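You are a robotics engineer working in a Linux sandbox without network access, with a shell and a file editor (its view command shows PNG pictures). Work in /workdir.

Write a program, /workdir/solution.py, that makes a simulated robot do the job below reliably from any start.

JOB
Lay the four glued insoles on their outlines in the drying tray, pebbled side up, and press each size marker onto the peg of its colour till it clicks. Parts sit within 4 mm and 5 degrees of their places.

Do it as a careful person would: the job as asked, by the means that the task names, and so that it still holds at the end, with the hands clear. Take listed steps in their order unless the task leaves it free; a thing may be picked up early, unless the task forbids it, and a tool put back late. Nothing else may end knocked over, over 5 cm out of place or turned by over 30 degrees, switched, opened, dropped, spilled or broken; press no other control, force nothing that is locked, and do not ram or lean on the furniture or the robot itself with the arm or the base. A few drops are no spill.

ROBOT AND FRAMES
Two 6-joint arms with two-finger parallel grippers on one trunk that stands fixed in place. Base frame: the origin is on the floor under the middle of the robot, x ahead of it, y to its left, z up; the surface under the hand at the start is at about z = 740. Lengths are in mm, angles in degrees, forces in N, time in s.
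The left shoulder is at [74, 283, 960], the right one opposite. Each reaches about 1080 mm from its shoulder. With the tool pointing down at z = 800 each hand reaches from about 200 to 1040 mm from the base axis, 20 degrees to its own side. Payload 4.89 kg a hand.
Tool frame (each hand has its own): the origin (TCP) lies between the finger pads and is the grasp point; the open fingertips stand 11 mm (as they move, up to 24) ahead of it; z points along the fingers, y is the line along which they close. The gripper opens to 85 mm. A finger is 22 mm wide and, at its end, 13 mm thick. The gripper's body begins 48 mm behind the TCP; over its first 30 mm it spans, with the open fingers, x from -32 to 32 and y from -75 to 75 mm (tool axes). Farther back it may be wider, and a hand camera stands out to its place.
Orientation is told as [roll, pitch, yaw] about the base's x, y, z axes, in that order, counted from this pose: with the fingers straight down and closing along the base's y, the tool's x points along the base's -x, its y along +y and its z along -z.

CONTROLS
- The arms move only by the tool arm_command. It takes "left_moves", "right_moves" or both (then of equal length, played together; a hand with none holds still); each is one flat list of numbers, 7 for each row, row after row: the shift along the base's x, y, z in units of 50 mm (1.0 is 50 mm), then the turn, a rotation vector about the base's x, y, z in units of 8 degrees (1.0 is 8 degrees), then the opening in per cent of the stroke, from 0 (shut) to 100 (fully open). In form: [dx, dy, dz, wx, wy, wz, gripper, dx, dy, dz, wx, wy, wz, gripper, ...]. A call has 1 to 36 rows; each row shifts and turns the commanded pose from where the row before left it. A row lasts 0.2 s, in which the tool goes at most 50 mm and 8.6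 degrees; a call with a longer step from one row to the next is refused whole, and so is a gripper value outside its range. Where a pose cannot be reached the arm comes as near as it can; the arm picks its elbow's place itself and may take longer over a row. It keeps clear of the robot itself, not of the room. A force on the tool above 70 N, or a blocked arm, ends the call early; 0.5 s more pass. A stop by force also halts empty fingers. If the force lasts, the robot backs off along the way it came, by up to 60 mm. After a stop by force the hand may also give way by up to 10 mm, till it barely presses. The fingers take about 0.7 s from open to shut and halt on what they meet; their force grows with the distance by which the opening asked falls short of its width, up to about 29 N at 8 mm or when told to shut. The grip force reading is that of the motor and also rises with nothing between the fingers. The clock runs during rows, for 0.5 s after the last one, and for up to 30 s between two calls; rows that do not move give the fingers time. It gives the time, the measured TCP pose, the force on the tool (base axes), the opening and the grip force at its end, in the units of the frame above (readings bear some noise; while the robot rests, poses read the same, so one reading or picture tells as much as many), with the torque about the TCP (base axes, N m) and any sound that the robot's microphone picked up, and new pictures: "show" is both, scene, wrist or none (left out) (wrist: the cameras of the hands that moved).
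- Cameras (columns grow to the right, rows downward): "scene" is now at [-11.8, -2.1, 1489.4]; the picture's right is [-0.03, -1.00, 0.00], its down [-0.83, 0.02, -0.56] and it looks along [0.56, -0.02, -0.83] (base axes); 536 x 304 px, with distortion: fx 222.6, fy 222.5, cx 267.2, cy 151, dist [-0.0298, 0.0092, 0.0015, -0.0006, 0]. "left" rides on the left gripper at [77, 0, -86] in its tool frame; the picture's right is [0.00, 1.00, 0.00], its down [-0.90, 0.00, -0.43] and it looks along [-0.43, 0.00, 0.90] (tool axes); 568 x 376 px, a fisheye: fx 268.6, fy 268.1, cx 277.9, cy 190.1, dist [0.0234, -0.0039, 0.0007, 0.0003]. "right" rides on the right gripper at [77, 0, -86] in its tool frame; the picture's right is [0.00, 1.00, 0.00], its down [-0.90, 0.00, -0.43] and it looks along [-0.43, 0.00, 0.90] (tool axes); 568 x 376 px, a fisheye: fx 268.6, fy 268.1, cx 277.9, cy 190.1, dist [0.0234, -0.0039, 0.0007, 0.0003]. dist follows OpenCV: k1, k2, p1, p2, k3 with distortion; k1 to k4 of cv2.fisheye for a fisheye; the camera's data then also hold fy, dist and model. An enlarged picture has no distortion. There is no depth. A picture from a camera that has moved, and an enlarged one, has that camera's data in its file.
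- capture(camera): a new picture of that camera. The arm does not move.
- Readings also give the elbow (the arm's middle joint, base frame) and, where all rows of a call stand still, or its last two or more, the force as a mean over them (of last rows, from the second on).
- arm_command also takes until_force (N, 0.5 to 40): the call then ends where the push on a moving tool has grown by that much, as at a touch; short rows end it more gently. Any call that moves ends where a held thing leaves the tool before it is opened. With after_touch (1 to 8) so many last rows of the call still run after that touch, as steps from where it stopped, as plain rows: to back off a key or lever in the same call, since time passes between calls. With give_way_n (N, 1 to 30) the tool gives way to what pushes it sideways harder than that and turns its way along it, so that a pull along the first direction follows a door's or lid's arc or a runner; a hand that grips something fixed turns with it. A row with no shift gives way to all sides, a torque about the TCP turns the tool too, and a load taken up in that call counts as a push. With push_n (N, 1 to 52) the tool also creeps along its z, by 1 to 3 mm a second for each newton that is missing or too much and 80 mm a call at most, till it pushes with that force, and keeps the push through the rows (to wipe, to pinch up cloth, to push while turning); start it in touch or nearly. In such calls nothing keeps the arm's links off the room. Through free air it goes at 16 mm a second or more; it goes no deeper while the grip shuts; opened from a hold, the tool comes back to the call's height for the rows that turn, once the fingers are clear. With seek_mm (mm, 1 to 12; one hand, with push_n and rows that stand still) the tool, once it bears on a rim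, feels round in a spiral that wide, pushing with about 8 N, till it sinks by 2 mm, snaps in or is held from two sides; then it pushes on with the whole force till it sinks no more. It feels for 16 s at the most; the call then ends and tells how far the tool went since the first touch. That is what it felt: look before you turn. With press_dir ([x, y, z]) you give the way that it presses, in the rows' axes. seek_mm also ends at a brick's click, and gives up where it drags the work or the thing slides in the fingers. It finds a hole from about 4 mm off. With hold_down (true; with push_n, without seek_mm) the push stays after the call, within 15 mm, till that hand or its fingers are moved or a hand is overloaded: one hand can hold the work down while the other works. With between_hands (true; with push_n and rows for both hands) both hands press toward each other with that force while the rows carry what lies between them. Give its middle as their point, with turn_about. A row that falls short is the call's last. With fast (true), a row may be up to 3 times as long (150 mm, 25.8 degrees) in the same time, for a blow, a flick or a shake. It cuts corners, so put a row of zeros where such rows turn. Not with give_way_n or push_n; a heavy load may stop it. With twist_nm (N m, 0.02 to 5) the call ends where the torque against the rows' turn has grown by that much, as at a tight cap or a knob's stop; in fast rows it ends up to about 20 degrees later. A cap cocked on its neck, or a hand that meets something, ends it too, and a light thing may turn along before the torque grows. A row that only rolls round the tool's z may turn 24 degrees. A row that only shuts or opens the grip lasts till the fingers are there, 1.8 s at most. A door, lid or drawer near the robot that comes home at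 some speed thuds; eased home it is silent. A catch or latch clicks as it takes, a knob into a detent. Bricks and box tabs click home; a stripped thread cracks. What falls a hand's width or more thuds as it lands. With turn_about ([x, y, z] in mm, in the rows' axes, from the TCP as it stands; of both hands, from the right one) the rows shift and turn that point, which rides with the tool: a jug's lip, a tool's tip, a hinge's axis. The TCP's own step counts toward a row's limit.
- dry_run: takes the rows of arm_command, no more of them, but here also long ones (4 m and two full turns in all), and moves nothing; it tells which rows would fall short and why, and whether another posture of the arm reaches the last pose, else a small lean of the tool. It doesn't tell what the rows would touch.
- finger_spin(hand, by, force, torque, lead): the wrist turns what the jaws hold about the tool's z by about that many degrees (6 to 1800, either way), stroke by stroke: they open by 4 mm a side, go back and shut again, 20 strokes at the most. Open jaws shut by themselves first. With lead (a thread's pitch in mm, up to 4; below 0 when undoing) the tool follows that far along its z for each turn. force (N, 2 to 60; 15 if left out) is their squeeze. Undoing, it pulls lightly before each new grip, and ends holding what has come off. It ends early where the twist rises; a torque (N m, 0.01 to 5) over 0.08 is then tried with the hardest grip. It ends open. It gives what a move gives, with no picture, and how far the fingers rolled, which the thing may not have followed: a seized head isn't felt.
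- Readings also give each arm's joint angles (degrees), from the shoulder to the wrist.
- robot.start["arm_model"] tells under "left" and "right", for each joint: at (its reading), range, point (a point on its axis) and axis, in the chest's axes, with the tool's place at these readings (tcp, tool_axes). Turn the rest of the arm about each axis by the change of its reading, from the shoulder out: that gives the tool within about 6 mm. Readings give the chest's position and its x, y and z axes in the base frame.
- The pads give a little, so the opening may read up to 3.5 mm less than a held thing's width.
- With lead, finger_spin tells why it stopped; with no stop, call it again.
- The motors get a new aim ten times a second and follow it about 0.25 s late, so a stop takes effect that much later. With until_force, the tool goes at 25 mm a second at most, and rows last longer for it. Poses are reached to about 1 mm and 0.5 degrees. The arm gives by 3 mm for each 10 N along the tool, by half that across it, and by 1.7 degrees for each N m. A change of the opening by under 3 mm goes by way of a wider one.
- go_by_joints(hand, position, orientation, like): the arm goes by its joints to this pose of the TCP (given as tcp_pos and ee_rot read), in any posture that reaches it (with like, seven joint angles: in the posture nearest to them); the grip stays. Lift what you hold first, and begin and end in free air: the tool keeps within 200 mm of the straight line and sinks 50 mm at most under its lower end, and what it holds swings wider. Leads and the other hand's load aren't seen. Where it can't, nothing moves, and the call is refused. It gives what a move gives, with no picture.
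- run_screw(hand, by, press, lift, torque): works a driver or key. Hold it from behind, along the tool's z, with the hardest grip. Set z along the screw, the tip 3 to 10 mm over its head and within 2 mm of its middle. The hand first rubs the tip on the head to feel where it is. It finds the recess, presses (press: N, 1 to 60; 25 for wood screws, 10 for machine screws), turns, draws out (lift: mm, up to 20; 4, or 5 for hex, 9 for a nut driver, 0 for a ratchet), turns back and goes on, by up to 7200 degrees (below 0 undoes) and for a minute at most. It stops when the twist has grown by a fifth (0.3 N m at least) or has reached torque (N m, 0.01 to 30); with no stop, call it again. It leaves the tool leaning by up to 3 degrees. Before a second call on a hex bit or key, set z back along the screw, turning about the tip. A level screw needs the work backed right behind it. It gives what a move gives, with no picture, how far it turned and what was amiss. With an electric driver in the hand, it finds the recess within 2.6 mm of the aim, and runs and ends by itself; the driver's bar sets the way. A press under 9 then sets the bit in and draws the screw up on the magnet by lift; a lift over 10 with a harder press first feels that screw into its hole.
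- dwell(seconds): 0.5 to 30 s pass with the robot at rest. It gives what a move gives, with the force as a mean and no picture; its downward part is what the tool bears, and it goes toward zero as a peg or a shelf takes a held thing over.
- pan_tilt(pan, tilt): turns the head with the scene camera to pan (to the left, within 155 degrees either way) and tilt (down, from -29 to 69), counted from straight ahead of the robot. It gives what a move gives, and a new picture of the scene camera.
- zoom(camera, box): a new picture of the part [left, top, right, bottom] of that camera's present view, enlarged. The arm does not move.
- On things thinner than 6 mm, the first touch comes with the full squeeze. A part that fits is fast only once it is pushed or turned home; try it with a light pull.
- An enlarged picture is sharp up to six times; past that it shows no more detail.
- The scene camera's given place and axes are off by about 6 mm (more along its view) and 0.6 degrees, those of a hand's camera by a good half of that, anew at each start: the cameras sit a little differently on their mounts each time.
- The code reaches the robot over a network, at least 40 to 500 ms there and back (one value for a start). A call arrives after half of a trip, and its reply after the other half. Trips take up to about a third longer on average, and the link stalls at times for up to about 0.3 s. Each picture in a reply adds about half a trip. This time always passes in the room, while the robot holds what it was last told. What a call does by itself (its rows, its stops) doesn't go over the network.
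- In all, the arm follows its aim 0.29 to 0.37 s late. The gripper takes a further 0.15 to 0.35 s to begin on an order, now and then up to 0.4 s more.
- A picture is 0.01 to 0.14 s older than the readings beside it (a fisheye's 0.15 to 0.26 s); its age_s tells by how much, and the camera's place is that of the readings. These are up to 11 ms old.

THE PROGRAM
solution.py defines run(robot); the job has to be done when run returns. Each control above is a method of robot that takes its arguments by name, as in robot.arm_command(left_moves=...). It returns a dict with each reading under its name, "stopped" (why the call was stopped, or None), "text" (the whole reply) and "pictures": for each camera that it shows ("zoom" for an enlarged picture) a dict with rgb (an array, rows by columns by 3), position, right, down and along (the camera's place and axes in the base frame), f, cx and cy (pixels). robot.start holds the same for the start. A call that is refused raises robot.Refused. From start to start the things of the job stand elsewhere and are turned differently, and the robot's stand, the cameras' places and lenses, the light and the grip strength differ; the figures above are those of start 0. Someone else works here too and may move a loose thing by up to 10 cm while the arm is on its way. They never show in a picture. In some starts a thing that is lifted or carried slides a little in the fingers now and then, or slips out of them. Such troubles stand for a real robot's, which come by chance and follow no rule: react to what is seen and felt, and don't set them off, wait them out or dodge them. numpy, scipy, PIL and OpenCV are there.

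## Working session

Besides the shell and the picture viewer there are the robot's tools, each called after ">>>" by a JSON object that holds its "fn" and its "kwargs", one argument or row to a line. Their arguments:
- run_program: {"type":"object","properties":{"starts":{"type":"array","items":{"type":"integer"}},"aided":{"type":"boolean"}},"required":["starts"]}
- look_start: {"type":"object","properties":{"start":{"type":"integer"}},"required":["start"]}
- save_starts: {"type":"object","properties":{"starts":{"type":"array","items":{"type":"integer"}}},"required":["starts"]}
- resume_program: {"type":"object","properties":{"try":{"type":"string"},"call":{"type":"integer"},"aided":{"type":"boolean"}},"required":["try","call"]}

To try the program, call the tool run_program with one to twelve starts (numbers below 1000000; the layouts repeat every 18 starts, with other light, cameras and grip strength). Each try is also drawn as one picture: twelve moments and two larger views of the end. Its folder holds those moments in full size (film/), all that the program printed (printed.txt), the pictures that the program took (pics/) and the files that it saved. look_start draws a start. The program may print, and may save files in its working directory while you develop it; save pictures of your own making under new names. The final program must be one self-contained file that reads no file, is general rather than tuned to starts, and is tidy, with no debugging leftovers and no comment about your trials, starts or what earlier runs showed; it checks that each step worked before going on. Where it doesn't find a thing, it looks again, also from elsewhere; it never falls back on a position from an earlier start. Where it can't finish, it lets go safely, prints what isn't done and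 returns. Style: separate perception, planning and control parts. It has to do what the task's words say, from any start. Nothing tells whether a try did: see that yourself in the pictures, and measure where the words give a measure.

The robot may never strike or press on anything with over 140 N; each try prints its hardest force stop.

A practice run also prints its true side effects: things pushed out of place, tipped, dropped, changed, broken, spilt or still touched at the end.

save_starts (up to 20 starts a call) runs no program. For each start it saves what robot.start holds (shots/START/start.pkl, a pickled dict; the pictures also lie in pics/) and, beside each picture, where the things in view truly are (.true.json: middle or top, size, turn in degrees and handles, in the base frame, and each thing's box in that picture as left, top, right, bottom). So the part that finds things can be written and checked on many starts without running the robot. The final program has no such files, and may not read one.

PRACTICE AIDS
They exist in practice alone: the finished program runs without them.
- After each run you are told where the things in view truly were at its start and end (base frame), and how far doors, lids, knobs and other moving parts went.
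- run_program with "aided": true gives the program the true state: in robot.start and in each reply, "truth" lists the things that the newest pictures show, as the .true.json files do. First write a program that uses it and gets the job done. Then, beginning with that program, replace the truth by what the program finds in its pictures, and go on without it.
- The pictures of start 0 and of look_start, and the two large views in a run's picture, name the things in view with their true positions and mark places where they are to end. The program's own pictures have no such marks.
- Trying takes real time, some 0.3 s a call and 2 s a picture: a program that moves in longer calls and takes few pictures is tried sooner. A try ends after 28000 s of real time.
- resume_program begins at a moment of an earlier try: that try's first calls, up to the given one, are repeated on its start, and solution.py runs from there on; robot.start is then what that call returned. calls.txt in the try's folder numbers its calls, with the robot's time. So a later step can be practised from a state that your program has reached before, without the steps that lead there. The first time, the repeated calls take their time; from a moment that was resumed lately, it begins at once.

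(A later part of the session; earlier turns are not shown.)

>>> {"fn": "run_program", "kwargs": {
  "starts": [162,163,164,165,166,167,168,169,170],
  "aided": false
}}

```text
start 162: the program ran to its end; ended at 405 s after 235 calls; force stops 0; side effects: none; picture: runs/026_start162/film.png
truly, at the start (base frame, mm): drying tray middle [538.0, -197.0, 753.0], turned -89.0 degrees; small left insole middle [527.0, 284.0, 764.0], turned -92.0 degrees; small right insole middle [535.0, 80.0, 764.0], turned -91.0 degrees; large left insole middle [531.0, 182.0, 764.0], turned -88.0 degrees; large right insole middle [531.0, 390.0, 764.0], turned -89.0 degrees; size marker middle [339.0, 93.0, 751.0], turned -127.0 degrees; size marker middle [382.0, 275.0, 759.0], turned 70.0 degrees; insole board middle [515.0, 235.0, 750.0], turned -90.0 degrees; sample label middle [683.0, 605.0, 815.0], turned -90.0 degrees; drying tray leaflet middle [835.0, 9.0, 873.0], turned -83.0 degrees; label feeder middle [721.0, 604.0, 777.0], turned -90.0 degrees; orange-banded insole pair middle [582.0, 619.0, 749.0], turned -178.0 degrees
truly, at the end (base frame, mm): drying tray middle [538.0, -198.0, 753.0], turned -89.0 degrees; small left insole middle [533.0, -49.0, 757.0], turned -89.0 degrees; small right insole middle [535.0, -139.0, 757.0], turned -89.0 degrees; large left insole middle [552.0, -242.0, 757.0], turned -89.0 degrees; large right insole middle [555.0, -344.0, 757.0], turned -89.0 degrees; size marker middle [411.0, -96.0, 763.0], turned -127.0 degrees; size marker middle [415.0, -295.0, 763.0], turned 71.0 degrees; yellow-banded insole pair middle [394.0, 619.0, 749.0], turned -177.0 degrees; green-banded insole pair middle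 [488.0, 620.0, 749.0], turned 178.0 degrees; yellow duster middle [500.0, -574.0, 754.0]; orange-banded insole pair middle [582.0, 619.0, 749.0], turned -178.0 degrees; sample label middle [683.0, 605.0, 815.0], turned -90.0 degrees; sample box right inner wall middle [490.0, 803.0, 741.0], turned to 0.0 degrees (shut 90.0, open 0.0); green buffing cloth middle [665.0, -582.0, 762.0]; try-on sock middle [549.0, -805.0, 743.0]; sample box right wall top middle [490.0, 842.0, 741.0], turned to 0.0 degrees (shut 90.0, open 0.0)
truly, parts that move: sample box right inner wall turns from 90 (shut) to 0 (open) degrees: 0 at the start, 0 to 0 on the way, 0 at the end; sample box right wall top turns from 90 (shut) to 0 (open) degrees: 0 at the start, 0 to 0 on the way, 0 at the end; sample box right outer wall turns from 90 (shut) to 0 (open) degrees: -0 at the start, -0 to -0 on the way, -0 at the end
All insoles and markers are in their places.

start 163: the program ran to its end; ended at 608 s after 302 calls; force stops 0; side effects: none; picture: runs/026_start163/film.png
truly, at the start (base frame, mm): drying tray middle [574.0, -305.0, 753.0], turned -90.0 degrees; small left insole middle [577.0, 184.0, 764.0], turned -92.0 degrees; small right insole middle [585.0, -20.0, 764.0], turned -91.0 degrees; large left insole middle [581.0, 82.0, 764.0], turned -88.0 degrees; large right insole middle [581.0, 290.0, 764.0], turned -89.0 degrees; size marker middle [408.0, -69.0, 755.0], turned -167.0 degrees; size marker middle [402.0, 146.0, 752.0], turned -91.0 degrees; insole board middle [565.0, 135.0, 750.0], turned -90.0 degrees; drying tray leaflet middle [878.0, -59.0, 873.0], turned -101.0 degrees; sample label middle [733.0, 505.0, 815.0], turned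 -90.0 degrees; green-banded insole pair middle [538.0, 520.0, 749.0], turned 178.0 degrees
truly, at the end (base frame, mm): drying tray middle [574.0, -305.0, 753.0], turned -90.0 degrees; small left insole middle [571.0, -157.0, 757.0], turned -90.0 degrees; small right insole middle [572.0, -246.0, 757.0], turned -90.0 degrees; large left insole middle [588.0, -349.0, 757.0], turned -90.0 degrees; large right insole middle [588.0, -449.0, 757.0], turned -90.0 degrees; size marker middle [449.0, -201.0, 763.0], turned -172.0 degrees; size marker middle [449.0, -401.0, 763.0], turned -132.0 degrees; yellow-banded insole pair middle [444.0, 519.0, 749.0], turned -177.0 degrees; yellow duster middle [550.0, -674.0, 754.0]; sample box right inner wall middle [540.0, 703.0, 741.0], turned to 0.0 degrees (shut 90.0, open 0.0); green-banded insole pair middle [538.0, 520.0, 749.0], turned 178.0 degrees; sample box right wall top middle [540.0, 742.0, 741.0], turned to 0.0 degrees (shut 90.0, open 0.0); sample box right front ear middle [448.0, 797.0, 741.0], turned to -0.0 degrees (shut 90.0, open 0.0); sample box right outer wall middle [540.0, 782.0, 741.0], turned to -0.0 degrees (shut 90.0, open 0.0); orange-banded insole pair middle [632.0, 519.0, 749.0], turned -178.0 degrees; sample label middle [733.0, 505.0, 815.0], turned -90.0 degrees
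truly, parts that move: sample box right inner wall turns from 90 (shut) to 0 (open) degrees: 0 at the start, 0 to 0 on the way, 0 at the end; sample box right wall top turns from 90 (shut) to 0 (open) degrees: 0 at the start, 0 to 0 on the way, 0 at the end; sample box right front ear turns from 90 (shut) to 0 (open) degrees: -0 at the start, -0 to -0 on the way, -0 at the end; sample box right outer wall turns from 90 (shut) to 0 (open) degrees: -0 at the start, -0 to -0 on the way, -0 at the end
All insoles and markers are in their places.

start 164: the program ran to its end; ended at 509 s after 268 calls; force stops 0; side effects: none; picture: runs/026_start164/film.png
truly, at the start (base frame, mm): drying tray middle [587.0, -344.0, 753.0], turned -90.0 degrees; small left insole middle [577.0, 134.0, 764.0], turned -92.0 degrees; small right insole middle [585.0, -70.0, 764.0], turned -91.0 degrees; large left insole middle [581.0, 32.0, 764.0], turned -88.0 degrees; large right insole middle [581.0, 240.0, 764.0], turned -89.0 degrees; size marker middle [404.0, 1.0, 751.0], turned 95.0 degrees; size marker middle [421.0, 261.0, 759.0], turned 107.0 degrees; insole board middle [565.0, 85.0, 750.0], turned -90.0 degrees; sample label middle [733.0, 455.0, 815.0], turned -90.0 degrees; label feeder middle [771.0, 455.0, 777.0], turned -90.0 degrees; orange-banded insole pair middle [632.0, 470.0, 749.0], turned -178.0 degrees; green-banded insole pair middle [538.0, 470.0, 749.0], turned 178.0 degrees; drying tray leaflet middle [868.0, -117.0, 873.0], turned -94.0 degrees; yellow-banded insole pair middle [444.0, 470.0, 749.0], turned -177.0 degrees
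truly, at the end (base frame, mm): drying tray middle [586.0, -344.0, 753.0], turned -90.0 degrees; small left insole middle [583.0, -195.0, 757.0], turned -90.0 degrees; small right insole middle [583.0, -285.0, 757.0], turned -90.0 degrees; large left insole middle [599.0, -389.0, 757.0], turned -90.0 degrees; large right insole middle [601.0, -490.0, 757.0], turned -90.0 degrees; size marker middle [461.0, -240.0, 763.0], turned 96.0 degrees; size marker middle [461.0, -440.0, 763.0], turned 107.0 degrees; sample box right inner wall middle [539.0, 653.0, 741.0], turned to 0.0 degrees (shut 90.0, open 0.0); sample box right front ear middle [448.0, 747.0, 741.0], turned to -0.0 degrees (shut 90.0, open 0.0); sample box right wall top middle [539.0, 692.0, 741.0], turned to 0.0 degrees (shut 90.0, open 0.0); yellow duster middle [551.0, -724.0, 754.0]; yellow-banded insole pair middle [444.0, 470.0, 749.0], turned -177.0 degrees; sample box right outer wall middle [539.0, 732.0, 741.0], turned to -0.0 degrees (shut 90.0, open 0.0); green-banded insole pair middle [538.0, 470.0, 749.0], turned 178.0 degrees; sample box right back ear middle [631.0, 747.0, 741.0], turned to 0.0 degrees (shut 90.0, open 0.0); orange-banded insole pair middle [632.0, 470.0, 749.0], turned -178.0 degrees
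truly, parts that move: sample box right inner wall turns from 90 (shut) to 0 (open) degrees: 0 at the start, 0 to 0 on the way, 0 at the end; sample box right front ear turns from 90 (shut) to 0 (open) degrees: -0 at the start, -0 to -0 on the way, -0 at the end; sample box right wall top turns from 90 (shut) to 0 (open) degrees: 0 at the start, 0 to 0 on the way, 0 at the end; sample box right outer wall turns from 90 (shut) to 0 (open) degrees: -0 at the start, -0 to -0 on the way, -0 at the end; sample box right back ear turns from 90 (shut) to 0 (open) degrees: 0 at the start, 0 to 0 on the way, 0 at the end
large left insole: a move was cut short: stopped in row 30 (right hand): the held thing left the tool; the commanded pose is now the measured one
All insoles and markers are in their places.

start 165: the program ran to its end; ended at 498 s after 261 calls; force stops 0; side effects: none; picture: runs/026_start165/film.png
truly, at the start (base frame, mm): drying tray middle [469.0, -348.0, 753.0], turned -90.0 degrees; small left insole middle [477.0, 134.0, 764.0], turned -92.0 degrees; small right insole middle [485.0, -70.0, 764.0], turned -91.0 degrees; large left insole middle [481.0, 32.0, 764.0], turned -88.0 degrees; large right insole middle [481.0, 240.0, 764.0], turned -89.0 degrees; size marker middle [308.0, -28.0, 755.0], turned 138.0 degrees; size marker middle [328.0, 244.0, 759.0], turned -117.0 degrees; insole board middle [465.0, 85.0, 750.0], turned -90.0 degrees; drying tray leaflet middle [768.0, -89.0, 873.0], turned -90.0 degrees; sample label middle [633.0, 455.0, 815.0], turned -90.0 degrees; label feeder middle [671.0, 455.0, 777.0], turned -90.0 degrees; green buffing cloth middle [615.0, -732.0, 762.0]
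truly, at the end (base frame, mm): drying tray middle [469.0, -348.0, 753.0], turned -90.0 degrees; small left insole middle [466.0, -200.0, 757.0], turned -90.0 degrees; small right insole middle [467.0, -289.0, 757.0], turned -90.0 degrees; large left insole middle [482.0, -393.0, 757.0], turned -90.0 degrees; large right insole middle [481.0, -495.0, 757.0], turned -90.0 degrees; size marker middle [344.0, -244.0, 763.0], turned 141.0 degrees; size marker middle [343.0, -443.0, 763.0], turned -116.0 degrees; sample box right inner wall middle [439.0, 653.0, 741.0], turned to 0.0 degrees (shut 90.0, open 0.0); yellow duster middle [451.0, -724.0, 754.0]; sample box right wall top middle [439.0, 692.0, 741.0], turned to 0.0 degrees (shut 90.0, open 0.0); sample box right outer wall middle [439.0, 732.0, 741.0], turned to -0.0 degrees (shut 90.0, open 0.0); sample box right front ear middle [348.0, 747.0, 741.0], turned to -0.0 degrees (shut 90.0, open 0.0); green-banded insole pair middle [438.0, 470.0, 749.0], turned 178.0 degrees; sample box right back ear middle [531.0, 747.0, 741.0], turned to 0.0 degrees (shut 90.0, open 0.0); yellow-banded insole pair middle [344.0, 470.0, 749.0], turned -177.0 degrees; sample label middle [633.0, 455.0, 815.0], turned -90.0 degrees
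truly, parts that move: sample box right inner wall turns from 90 (shut) to 0 (open) degrees: 0 at the start, 0 to 0 on the way, 0 at the end; sample box right wall top turns from 90 (shut) to 0 (open) degrees: 0 at the start, 0 to 0 on the way, 0 at the end; sample box right outer wall turns from 90 (shut) to 0 (open) degrees: -0 at the start, -0 to -0 on the way, -0 at the end; sample box right front ear turns from 90 (shut) to 0 (open) degrees: -0 at the start, -0 to -0 on the way, -0 at the end; sample box right back ear turns from 90 (shut) to 0 (open) degrees: 0 at the start, 0 to 0 on the way, 0 at the end
All insoles and markers are in their places.

start 166: the program ran to its end; ended at 404 s after 234 calls; force stops 0; side effects: none; picture: runs/026_start166/film.png
truly, at the start (base frame, mm): drying tray middle [412.0, -258.0, 753.0], turned -90.0 degrees; small left insole middle [427.0, 234.0, 764.0], turned -92.0 degrees; small right insole middle [435.0, 30.0, 764.0], turned -91.0 degrees; large left insole middle [431.0, 132.0, 764.0], turned -88.0 degrees; large right insole middle [431.0, 340.0, 764.0], turned -89.0 degrees; size marker middle [237.0, 139.0, 751.0], turned -90.0 degrees; size marker middle [272.0, 35.0, 759.0], turned 127.0 degrees; green buffing cloth middle [565.0, -632.0, 762.0]; drying tray leaflet middle [755.0, -80.0, 873.0], turned -94.0 degrees; sample label middle [583.0, 555.0, 815.0], turned -90.0 degrees; label feeder middle [621.0, 554.0, 777.0], turned -90.0 degrees; insole board middle [415.0, 185.0, 750.0], turned -90.0 degrees; yellow duster middle [400.0, -624.0, 754.0]; orange-banded insole pair middle [482.0, 569.0, 749.0], turned -178.0 degrees
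truly, at the end (base frame, mm): drying tray middle [411.0, -258.0, 753.0], turned -90.0 degrees; small left insole middle [409.0, -108.0, 757.0], turned -90.0 degrees; small right insole middle [408.0, -199.0, 757.0], turned -90.0 degrees; large left insole middle [424.0, -303.0, 757.0], turned -90.0 degrees; large right insole middle [424.0, -405.0, 757.0], turned -90.0 degrees; size marker middle [287.0, -153.0, 763.0], turned -90.0 degrees; size marker middle [286.0, -353.0, 763.0], turned 127.0 degrees; sample label middle [583.0, 555.0, 815.0], turned -90.0 degrees; yellow duster middle [400.0, -624.0, 754.0]; green-banded insole pair middle [388.0, 570.0, 749.0], turned 178.0 degrees; orange-banded insole pair middle [482.0, 569.0, 749.0], turned -178.0 degrees; green buffing cloth middle [565.0, -632.0, 762.0]; sample box right inner wall middle [390.0, 753.0, 741.0], turned to 0.0 degrees (shut 90.0, open 0.0); yellow-banded insole pair middle [294.0, 569.0, 749.0], turned -177.0 degrees; label feeder middle [621.0, 554.0, 777.0], turned -90.0 degrees; sample box right wall top middle [390.0, 792.0, 741.0], turned to 0.0 degrees (shut 90.0, open 0.0)
truly, parts that move: sample box right inner wall turns from 90 (shut) to 0 (open) degrees: 0 at the start, 0 to 0 on the way, 0 at the end; sample box right wall top turns from 90 (shut) to 0 (open) degrees: 0 at the start, 0 to 0 on the way, 0 at the end; sample box right outer wall turns from 90 (shut) to 0 (open) degrees: -0 at the start, -0 to -0 on the way, -0 at the end; sample box right back ear turns from 90 (shut) to 0 (open) degrees: 0 at the start, 0 to 0 on the way, 0 at the end
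All insoles and markers are in their places.

start 167: the program ran to its end; ended at 420 s after 245 calls; force stops 0; side effects: none; picture: runs/026_start167/film.png
truly, at the start (base frame, mm): drying tray middle [542.0, -251.0, 753.0], turned -88.0 degrees; small left insole middle [577.0, 234.0, 764.0], turned -92.0 degrees; small right insole middle [585.0, 30.0, 764.0], turned -91.0 degrees; large left insole middle [581.0, 132.0, 764.0], turned -88.0 degrees; large right insole middle [581.0, 340.0, 764.0], turned -89.0 degrees; size marker middle [389.0, 72.0, 751.0], turned 23.0 degrees; size marker middle [392.0, 254.0, 751.0], turned -140.0 degrees; insole board middle [565.0, 185.0, 750.0], turned -90.0 degrees; sample label middle [733.0, 555.0, 815.0], turned -90.0 degrees; orange-banded insole pair middle [632.0, 569.0, 749.0], turned -178.0 degrees; green-banded insole pair middle [538.0, 570.0, 749.0], turned 178.0 degrees; label feeder middle [771.0, 554.0, 777.0], turned -90.0 degrees; yellow-banded insole pair middle [444.0, 569.0, 749.0], turned -177.0 degrees; drying tray leaflet middle [867.0, -26.0, 873.0], turned -90.0 degrees
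truly, at the end (base frame, mm): drying tray middle [541.0, -251.0, 753.0], turned -88.0 degrees; small left insole middle [534.0, -103.0, 757.0], turned -88.0 degrees; small right insole middle [537.0, -192.0, 757.0], turned -89.0 degrees; large left insole middle [555.0, -296.0, 757.0], turned -88.0 degrees; large right insole middle [558.0, -398.0, 757.0], turned -88.0 degrees; size marker middle [414.0, -150.0, 763.0], turned 26.0 degrees; size marker middle [419.0, -350.0, 763.0], turned -138.0 degrees; yellow-banded insole pair middle [444.0, 569.0, 749.0], turned -177.0 degrees; yellow duster middle [550.0, -624.0, 754.0]; green-banded insole pair middle [538.0, 570.0, 749.0], turned 178.0 degrees; sample box right inner wall middle [540.0, 753.0, 741.0], turned to 0.0 degrees (shut 90.0, open 0.0); sample box right wall top middle [540.0, 792.0, 741.0], turned to 0.0 degrees (shut 90.0, open 0.0); orange-banded insole pair middle [632.0, 569.0, 749.0], turned -178.0 degrees; sample box right front ear middle [448.0, 847.0, 741.0], turned to -0.0 degrees (shut 90.0, open 0.0); sample box right outer wall middle [540.0, 832.0, 741.0], turned to -0.0 degrees (shut 90.0, open 0.0); sample label middle [733.0, 555.0, 815.0], turned -90.0 degrees
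truly, parts that move: sample box right inner wall turns from 90 (shut) to 0 (open) degrees: 0 at the start, 0 to 0 on the way, 0 at the end; sample box right wall top turns from 90 (shut) to 0 (open) degrees: 0 at the start, 0 to 0 on the way, 0 at the end; sample box right front ear turns from 90 (shut) to 0 (open) degrees: -0 at the start, -0 to -0 on the way, -0 at the end; sample box right outer wall turns from 90 (shut) to 0 (open) degrees: -0 at the start, -0 to -0 on the way, -0 at the end
All insoles and markers are in their places.

start 168: the program ran to its end; ended at 496 s after 257 calls; force stops 0; side effects: none; picture: runs/026_start168/film.png
truly, at the start (base frame, mm): drying tray middle [592.0, -256.0, 753.0], turned -90.0 degrees; small left insole middle [577.0, 234.0, 764.0], turned -92.0 degrees; small right insole middle [585.0, 30.0, 764.0], turned -91.0 degrees; large left insole middle [581.0, 132.0, 764.0], turned -88.0 degrees; large right insole middle [581.0, 340.0, 764.0], turned -89.0 degrees; size marker middle [392.0, 103.0, 751.0], turned 154.0 degrees; size marker middle [402.0, 6.0, 751.0], turned 38.0 degrees; insole board middle [565.0, 185.0, 750.0], turned -90.0 degrees; green buffing cloth middle [715.0, -632.0, 762.0]; sample label middle [733.0, 555.0, 815.0], turned -90.0 degrees; green-banded insole pair middle [538.0, 570.0, 749.0], turned 178.0 degrees; drying tray leaflet middle [909.0, -48.0, 873.0], turned -82.0 degrees; orange-banded insole pair middle [632.0, 570.0, 749.0], turned -178.0 degrees; yellow duster middle [551.0, -624.0, 754.0]; yellow-banded insole pair middle [444.0, 570.0, 749.0], turned -177.0 degrees; label feeder middle [771.0, 555.0, 777.0], turned -90.0 degrees
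truly, at the end (base frame, mm): drying tray middle [591.0, -256.0, 753.0], turned -91.0 degrees; small left insole middle [591.0, -108.0, 757.0], turned -90.0 degrees; small right insole middle [589.0, -197.0, 757.0], turned -91.0 degrees; large left insole middle [604.0, -302.0, 757.0], turned -91.0 degrees; large right insole middle [604.0, -402.0, 757.0], turned -91.0 degrees; size marker middle [467.0, -151.0, 763.0], turned 153.0 degrees; size marker middle [466.0, -350.0, 763.0], turned 37.0 degrees; yellow-banded insole pair middle [444.0, 570.0, 749.0], turned -177.0 degrees; yellow duster middle [551.0, -624.0, 754.0]; green-banded insole pair middle [538.0, 570.0, 749.0], turned 178.0 degrees; sample box right inner wall middle [539.0, 753.0, 741.0], turned to 0.0 degrees (shut 90.0, open 0.0); sample box right wall top middle [539.0, 792.0, 741.0], turned to 0.0 degrees (shut 90.0, open 0.0); orange-banded insole pair middle [632.0, 570.0, 749.0], turned -178.0 degrees; sample box right front ear middle [448.0, 847.0, 741.0], turned to -0.0 degrees (shut 90.0, open 0.0); sample box right outer wall middle [539.0, 832.0, 741.0], turned to -0.0 degrees (shut 90.0, open 0.0); sample label middle [733.0, 555.0, 815.0], turned -90.0 degrees
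truly, parts that move: sample box right inner wall turns from 90 (shut) to 0 (open) degrees: 0 at the start, 0 to 0 on the way, 0 at the end; sample box right wall top turns from 90 (shut) to 0 (open) degrees: 0 at the start, 0 to 0 on the way, 0 at the end; sample box right front ear turns from 90 (shut) to 0 (open) degrees: -0 at the start, -0 to -0 on the way, -0 at the end; sample box right outer wall turns from 90 (shut) to 0 (open) degrees: -0 at the start, -0 to -0 on the way, -0 at the end
large right insole: a move was cut short: stopped in row 26 (right hand): the held thing left the tool; the commanded pose is now the measured one
All insoles and markers are in their places.

start 169: the program ran to its end; ended at 664 s after 345 calls; force stops 0; side effects: none; picture: runs/026_start169/film.png
truly, at the start (base frame, mm): drying tray middle [500.0, -253.0, 753.0], turned -88.0 degrees; small left insole middle [531.0, 234.0, 764.0], turned -91.0 degrees; small right insole middle [543.0, 30.0, 764.0], turned -90.0 degrees; large left insole middle [537.0, 132.0, 764.0], turned -87.0 degrees; large right insole middle [533.0, 340.0, 764.0], turned -88.0 degrees; size marker middle [344.0, 79.0, 751.0], turned -93.0 degrees; size marker middle [409.0, 19.0, 759.0], turned -166.0 degrees; insole board middle [520.0, 185.0, 750.0], turned -89.0 degrees; green buffing cloth middle [665.0, -632.0, 762.0]; drying tray leaflet middle [858.0, -74.0, 873.0], turned -84.0 degrees; yellow duster middle [500.0, -624.0, 754.0]
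truly, at the end (base frame, mm): drying tray middle [500.0, -252.0, 753.0], turned -88.0 degrees; small left insole middle [490.0, -104.0, 757.0], turned -88.0 degrees; small right insole middle [494.0, -194.0, 757.0], turned -88.0 degrees; large left insole middle [514.0, -298.0, 757.0], turned -88.0 degrees; large right insole middle [518.0, -398.0, 757.0], turned -88.0 degrees; size marker middle [371.0, -153.0, 763.0], turned -70.0 degrees; size marker middle [378.0, -352.0, 763.0], turned -167.0 degrees; yellow duster middle [500.0, -624.0, 754.0]; yellow-banded insole pair middle [394.0, 569.0, 749.0], turned -177.0 degrees; green-banded insole pair middle [488.0, 570.0, 749.0], turned 178.0 degrees; sample box right inner wall middle [490.0, 753.0, 741.0], turned to 0.0 degrees (shut 90.0, open 0.0); orange-banded insole pair middle [582.0, 569.0, 749.0], turned -178.0 degrees; sample label middle [683.0, 555.0, 815.0], turned -90.0 degrees; sample box right wall top middle [490.0, 792.0, 741.0], turned to 0.0 degrees (shut 90.0, open 0.0); green buffing cloth middle [665.0, -632.0, 762.0]; sample box right outer wall middle [490.0, 832.0, 741.0], turned to -0.0 degrees (shut 90.0, open 0.0)
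truly, parts that move: sample box right inner wall turns from 90 (shut) to 0 (open) degrees: 0 at the start, 0 to 0 on the way, 0 at the end; sample box right wall top turns from 90 (shut) to 0 (open) degrees: 0 at the start, 0 to 0 on the way, 0 at the end; sample box right outer wall turns from 90 (shut) to 0 (open) degrees: -0 at the start, -0 to -0 on the way, -0 at the end; sample box right back ear turns from 90 (shut) to 0 (open) degrees: 0 at the start, 0 to 0 on the way, 0 at the end; sample box right front ear turns from 90 (shut) to 0 (open) degrees: -0 at the start, -0 to -0 on the way, -0 at the end
large right insole: a move was cut short: stopped in row 9 (right hand): the held thing left the tool; the commanded pose is now the measured one
yellow marker: a move was cut short: stopped in row 11 (right hand): the held thing left the tool; the commanded pose is now the measured one
All insoles and markers are in their places.

start 170: the program ran to its end; ended at 640 s after 276 calls; force stops 0; side effects: none; picture: runs/026_start170/film.png
truly, at the start (base frame, mm): drying tray middle [515.0, -320.0, 753.0], turned -95.0 degrees; small left insole middle [556.0, 169.0, 764.0], turned -92.0 degrees; small right insole middle [565.0, -36.0, 764.0], turned -91.0 degrees; large left insole middle [561.0, 67.0, 764.0], turned -88.0 degrees; large right insole middle [560.0, 274.0, 764.0], turned -89.0 degrees; size marker middle [415.0, 199.0, 759.0], turned 154.0 degrees; size marker middle [380.0, 245.0, 752.0], turned 92.0 degrees; insole board middle [544.0, 119.0, 750.0], turned -90.0 degrees; drying tray leaflet middle [849.0, -116.0, 873.0], turned -102.0 degrees; sample label middle [683.0, 505.0, 815.0], turned -90.0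 degrees
truly, at the end (base frame, mm): drying tray middle [515.0, -320.0, 753.0], turned -95.0 degrees; small left insole middle [524.0, -173.0, 757.0], turned -95.0 degrees; small right insole middle [517.0, -260.0, 757.0], turned -95.0 degrees; large left insole middle [524.0, -366.0, 757.0], turned -95.0 degrees; large right insole middle [517.0, -466.0, 757.0], turned -95.0 degrees; size marker middle [399.0, -206.0, 763.0], turned 144.0 degrees; size marker middle [382.0, -405.0, 763.0], turned -38.0 degrees; yellow duster middle [500.0, -674.0, 754.0]; yellow-banded insole pair middle [394.0, 519.0, 749.0], turned -177.0 degrees; sample box right inner wall middle [490.0, 703.0, 741.0], turned to 0.0 degrees (shut 90.0, open 0.0); green-banded insole pair middle [488.0, 520.0, 749.0], turned 178.0 degrees; sample box right wall top middle [490.0, 742.0, 741.0], turned to 0.0 degrees (shut 90.0, open 0.0); sample box right outer wall middle [490.0, 782.0, 741.0], turned to -0.0 degrees (shut 90.0, open 0.0); sample box right front ear middle [398.0, 797.0, 741.0], turned to -0.0 degrees (shut 90.0, open 0.0); orange-banded insole pair middle [582.0, 519.0, 749.0], turned -178.0 degrees; sample label middle [683.0, 505.0, 815.0], turned -90.0 degrees
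truly, parts that move: sample box right inner wall turns from 90 (shut) to 0 (open) degrees: 0 at the start, 0 to 0 on the way, 0 at the end; sample box right wall top turns from 90 (shut) to 0 (open) degrees: 0 at the start, 0 to 0 on the way, 0 at the end; sample box right outer wall turns from 90 (shut) to 0 (open) degrees: -0 at the start, -0 to -0 on the way, -0 at the end; sample box right front ear turns from 90 (shut) to 0 (open) degrees: -0 at the start, -0 to -0 on the way, -0 at the end; sample box right back ear turns from 90 (shut) to 0 (open) degrees: 0 at the start, 0 to 0 on the way, 0 at the end
All insoles and markers are in their places.
```

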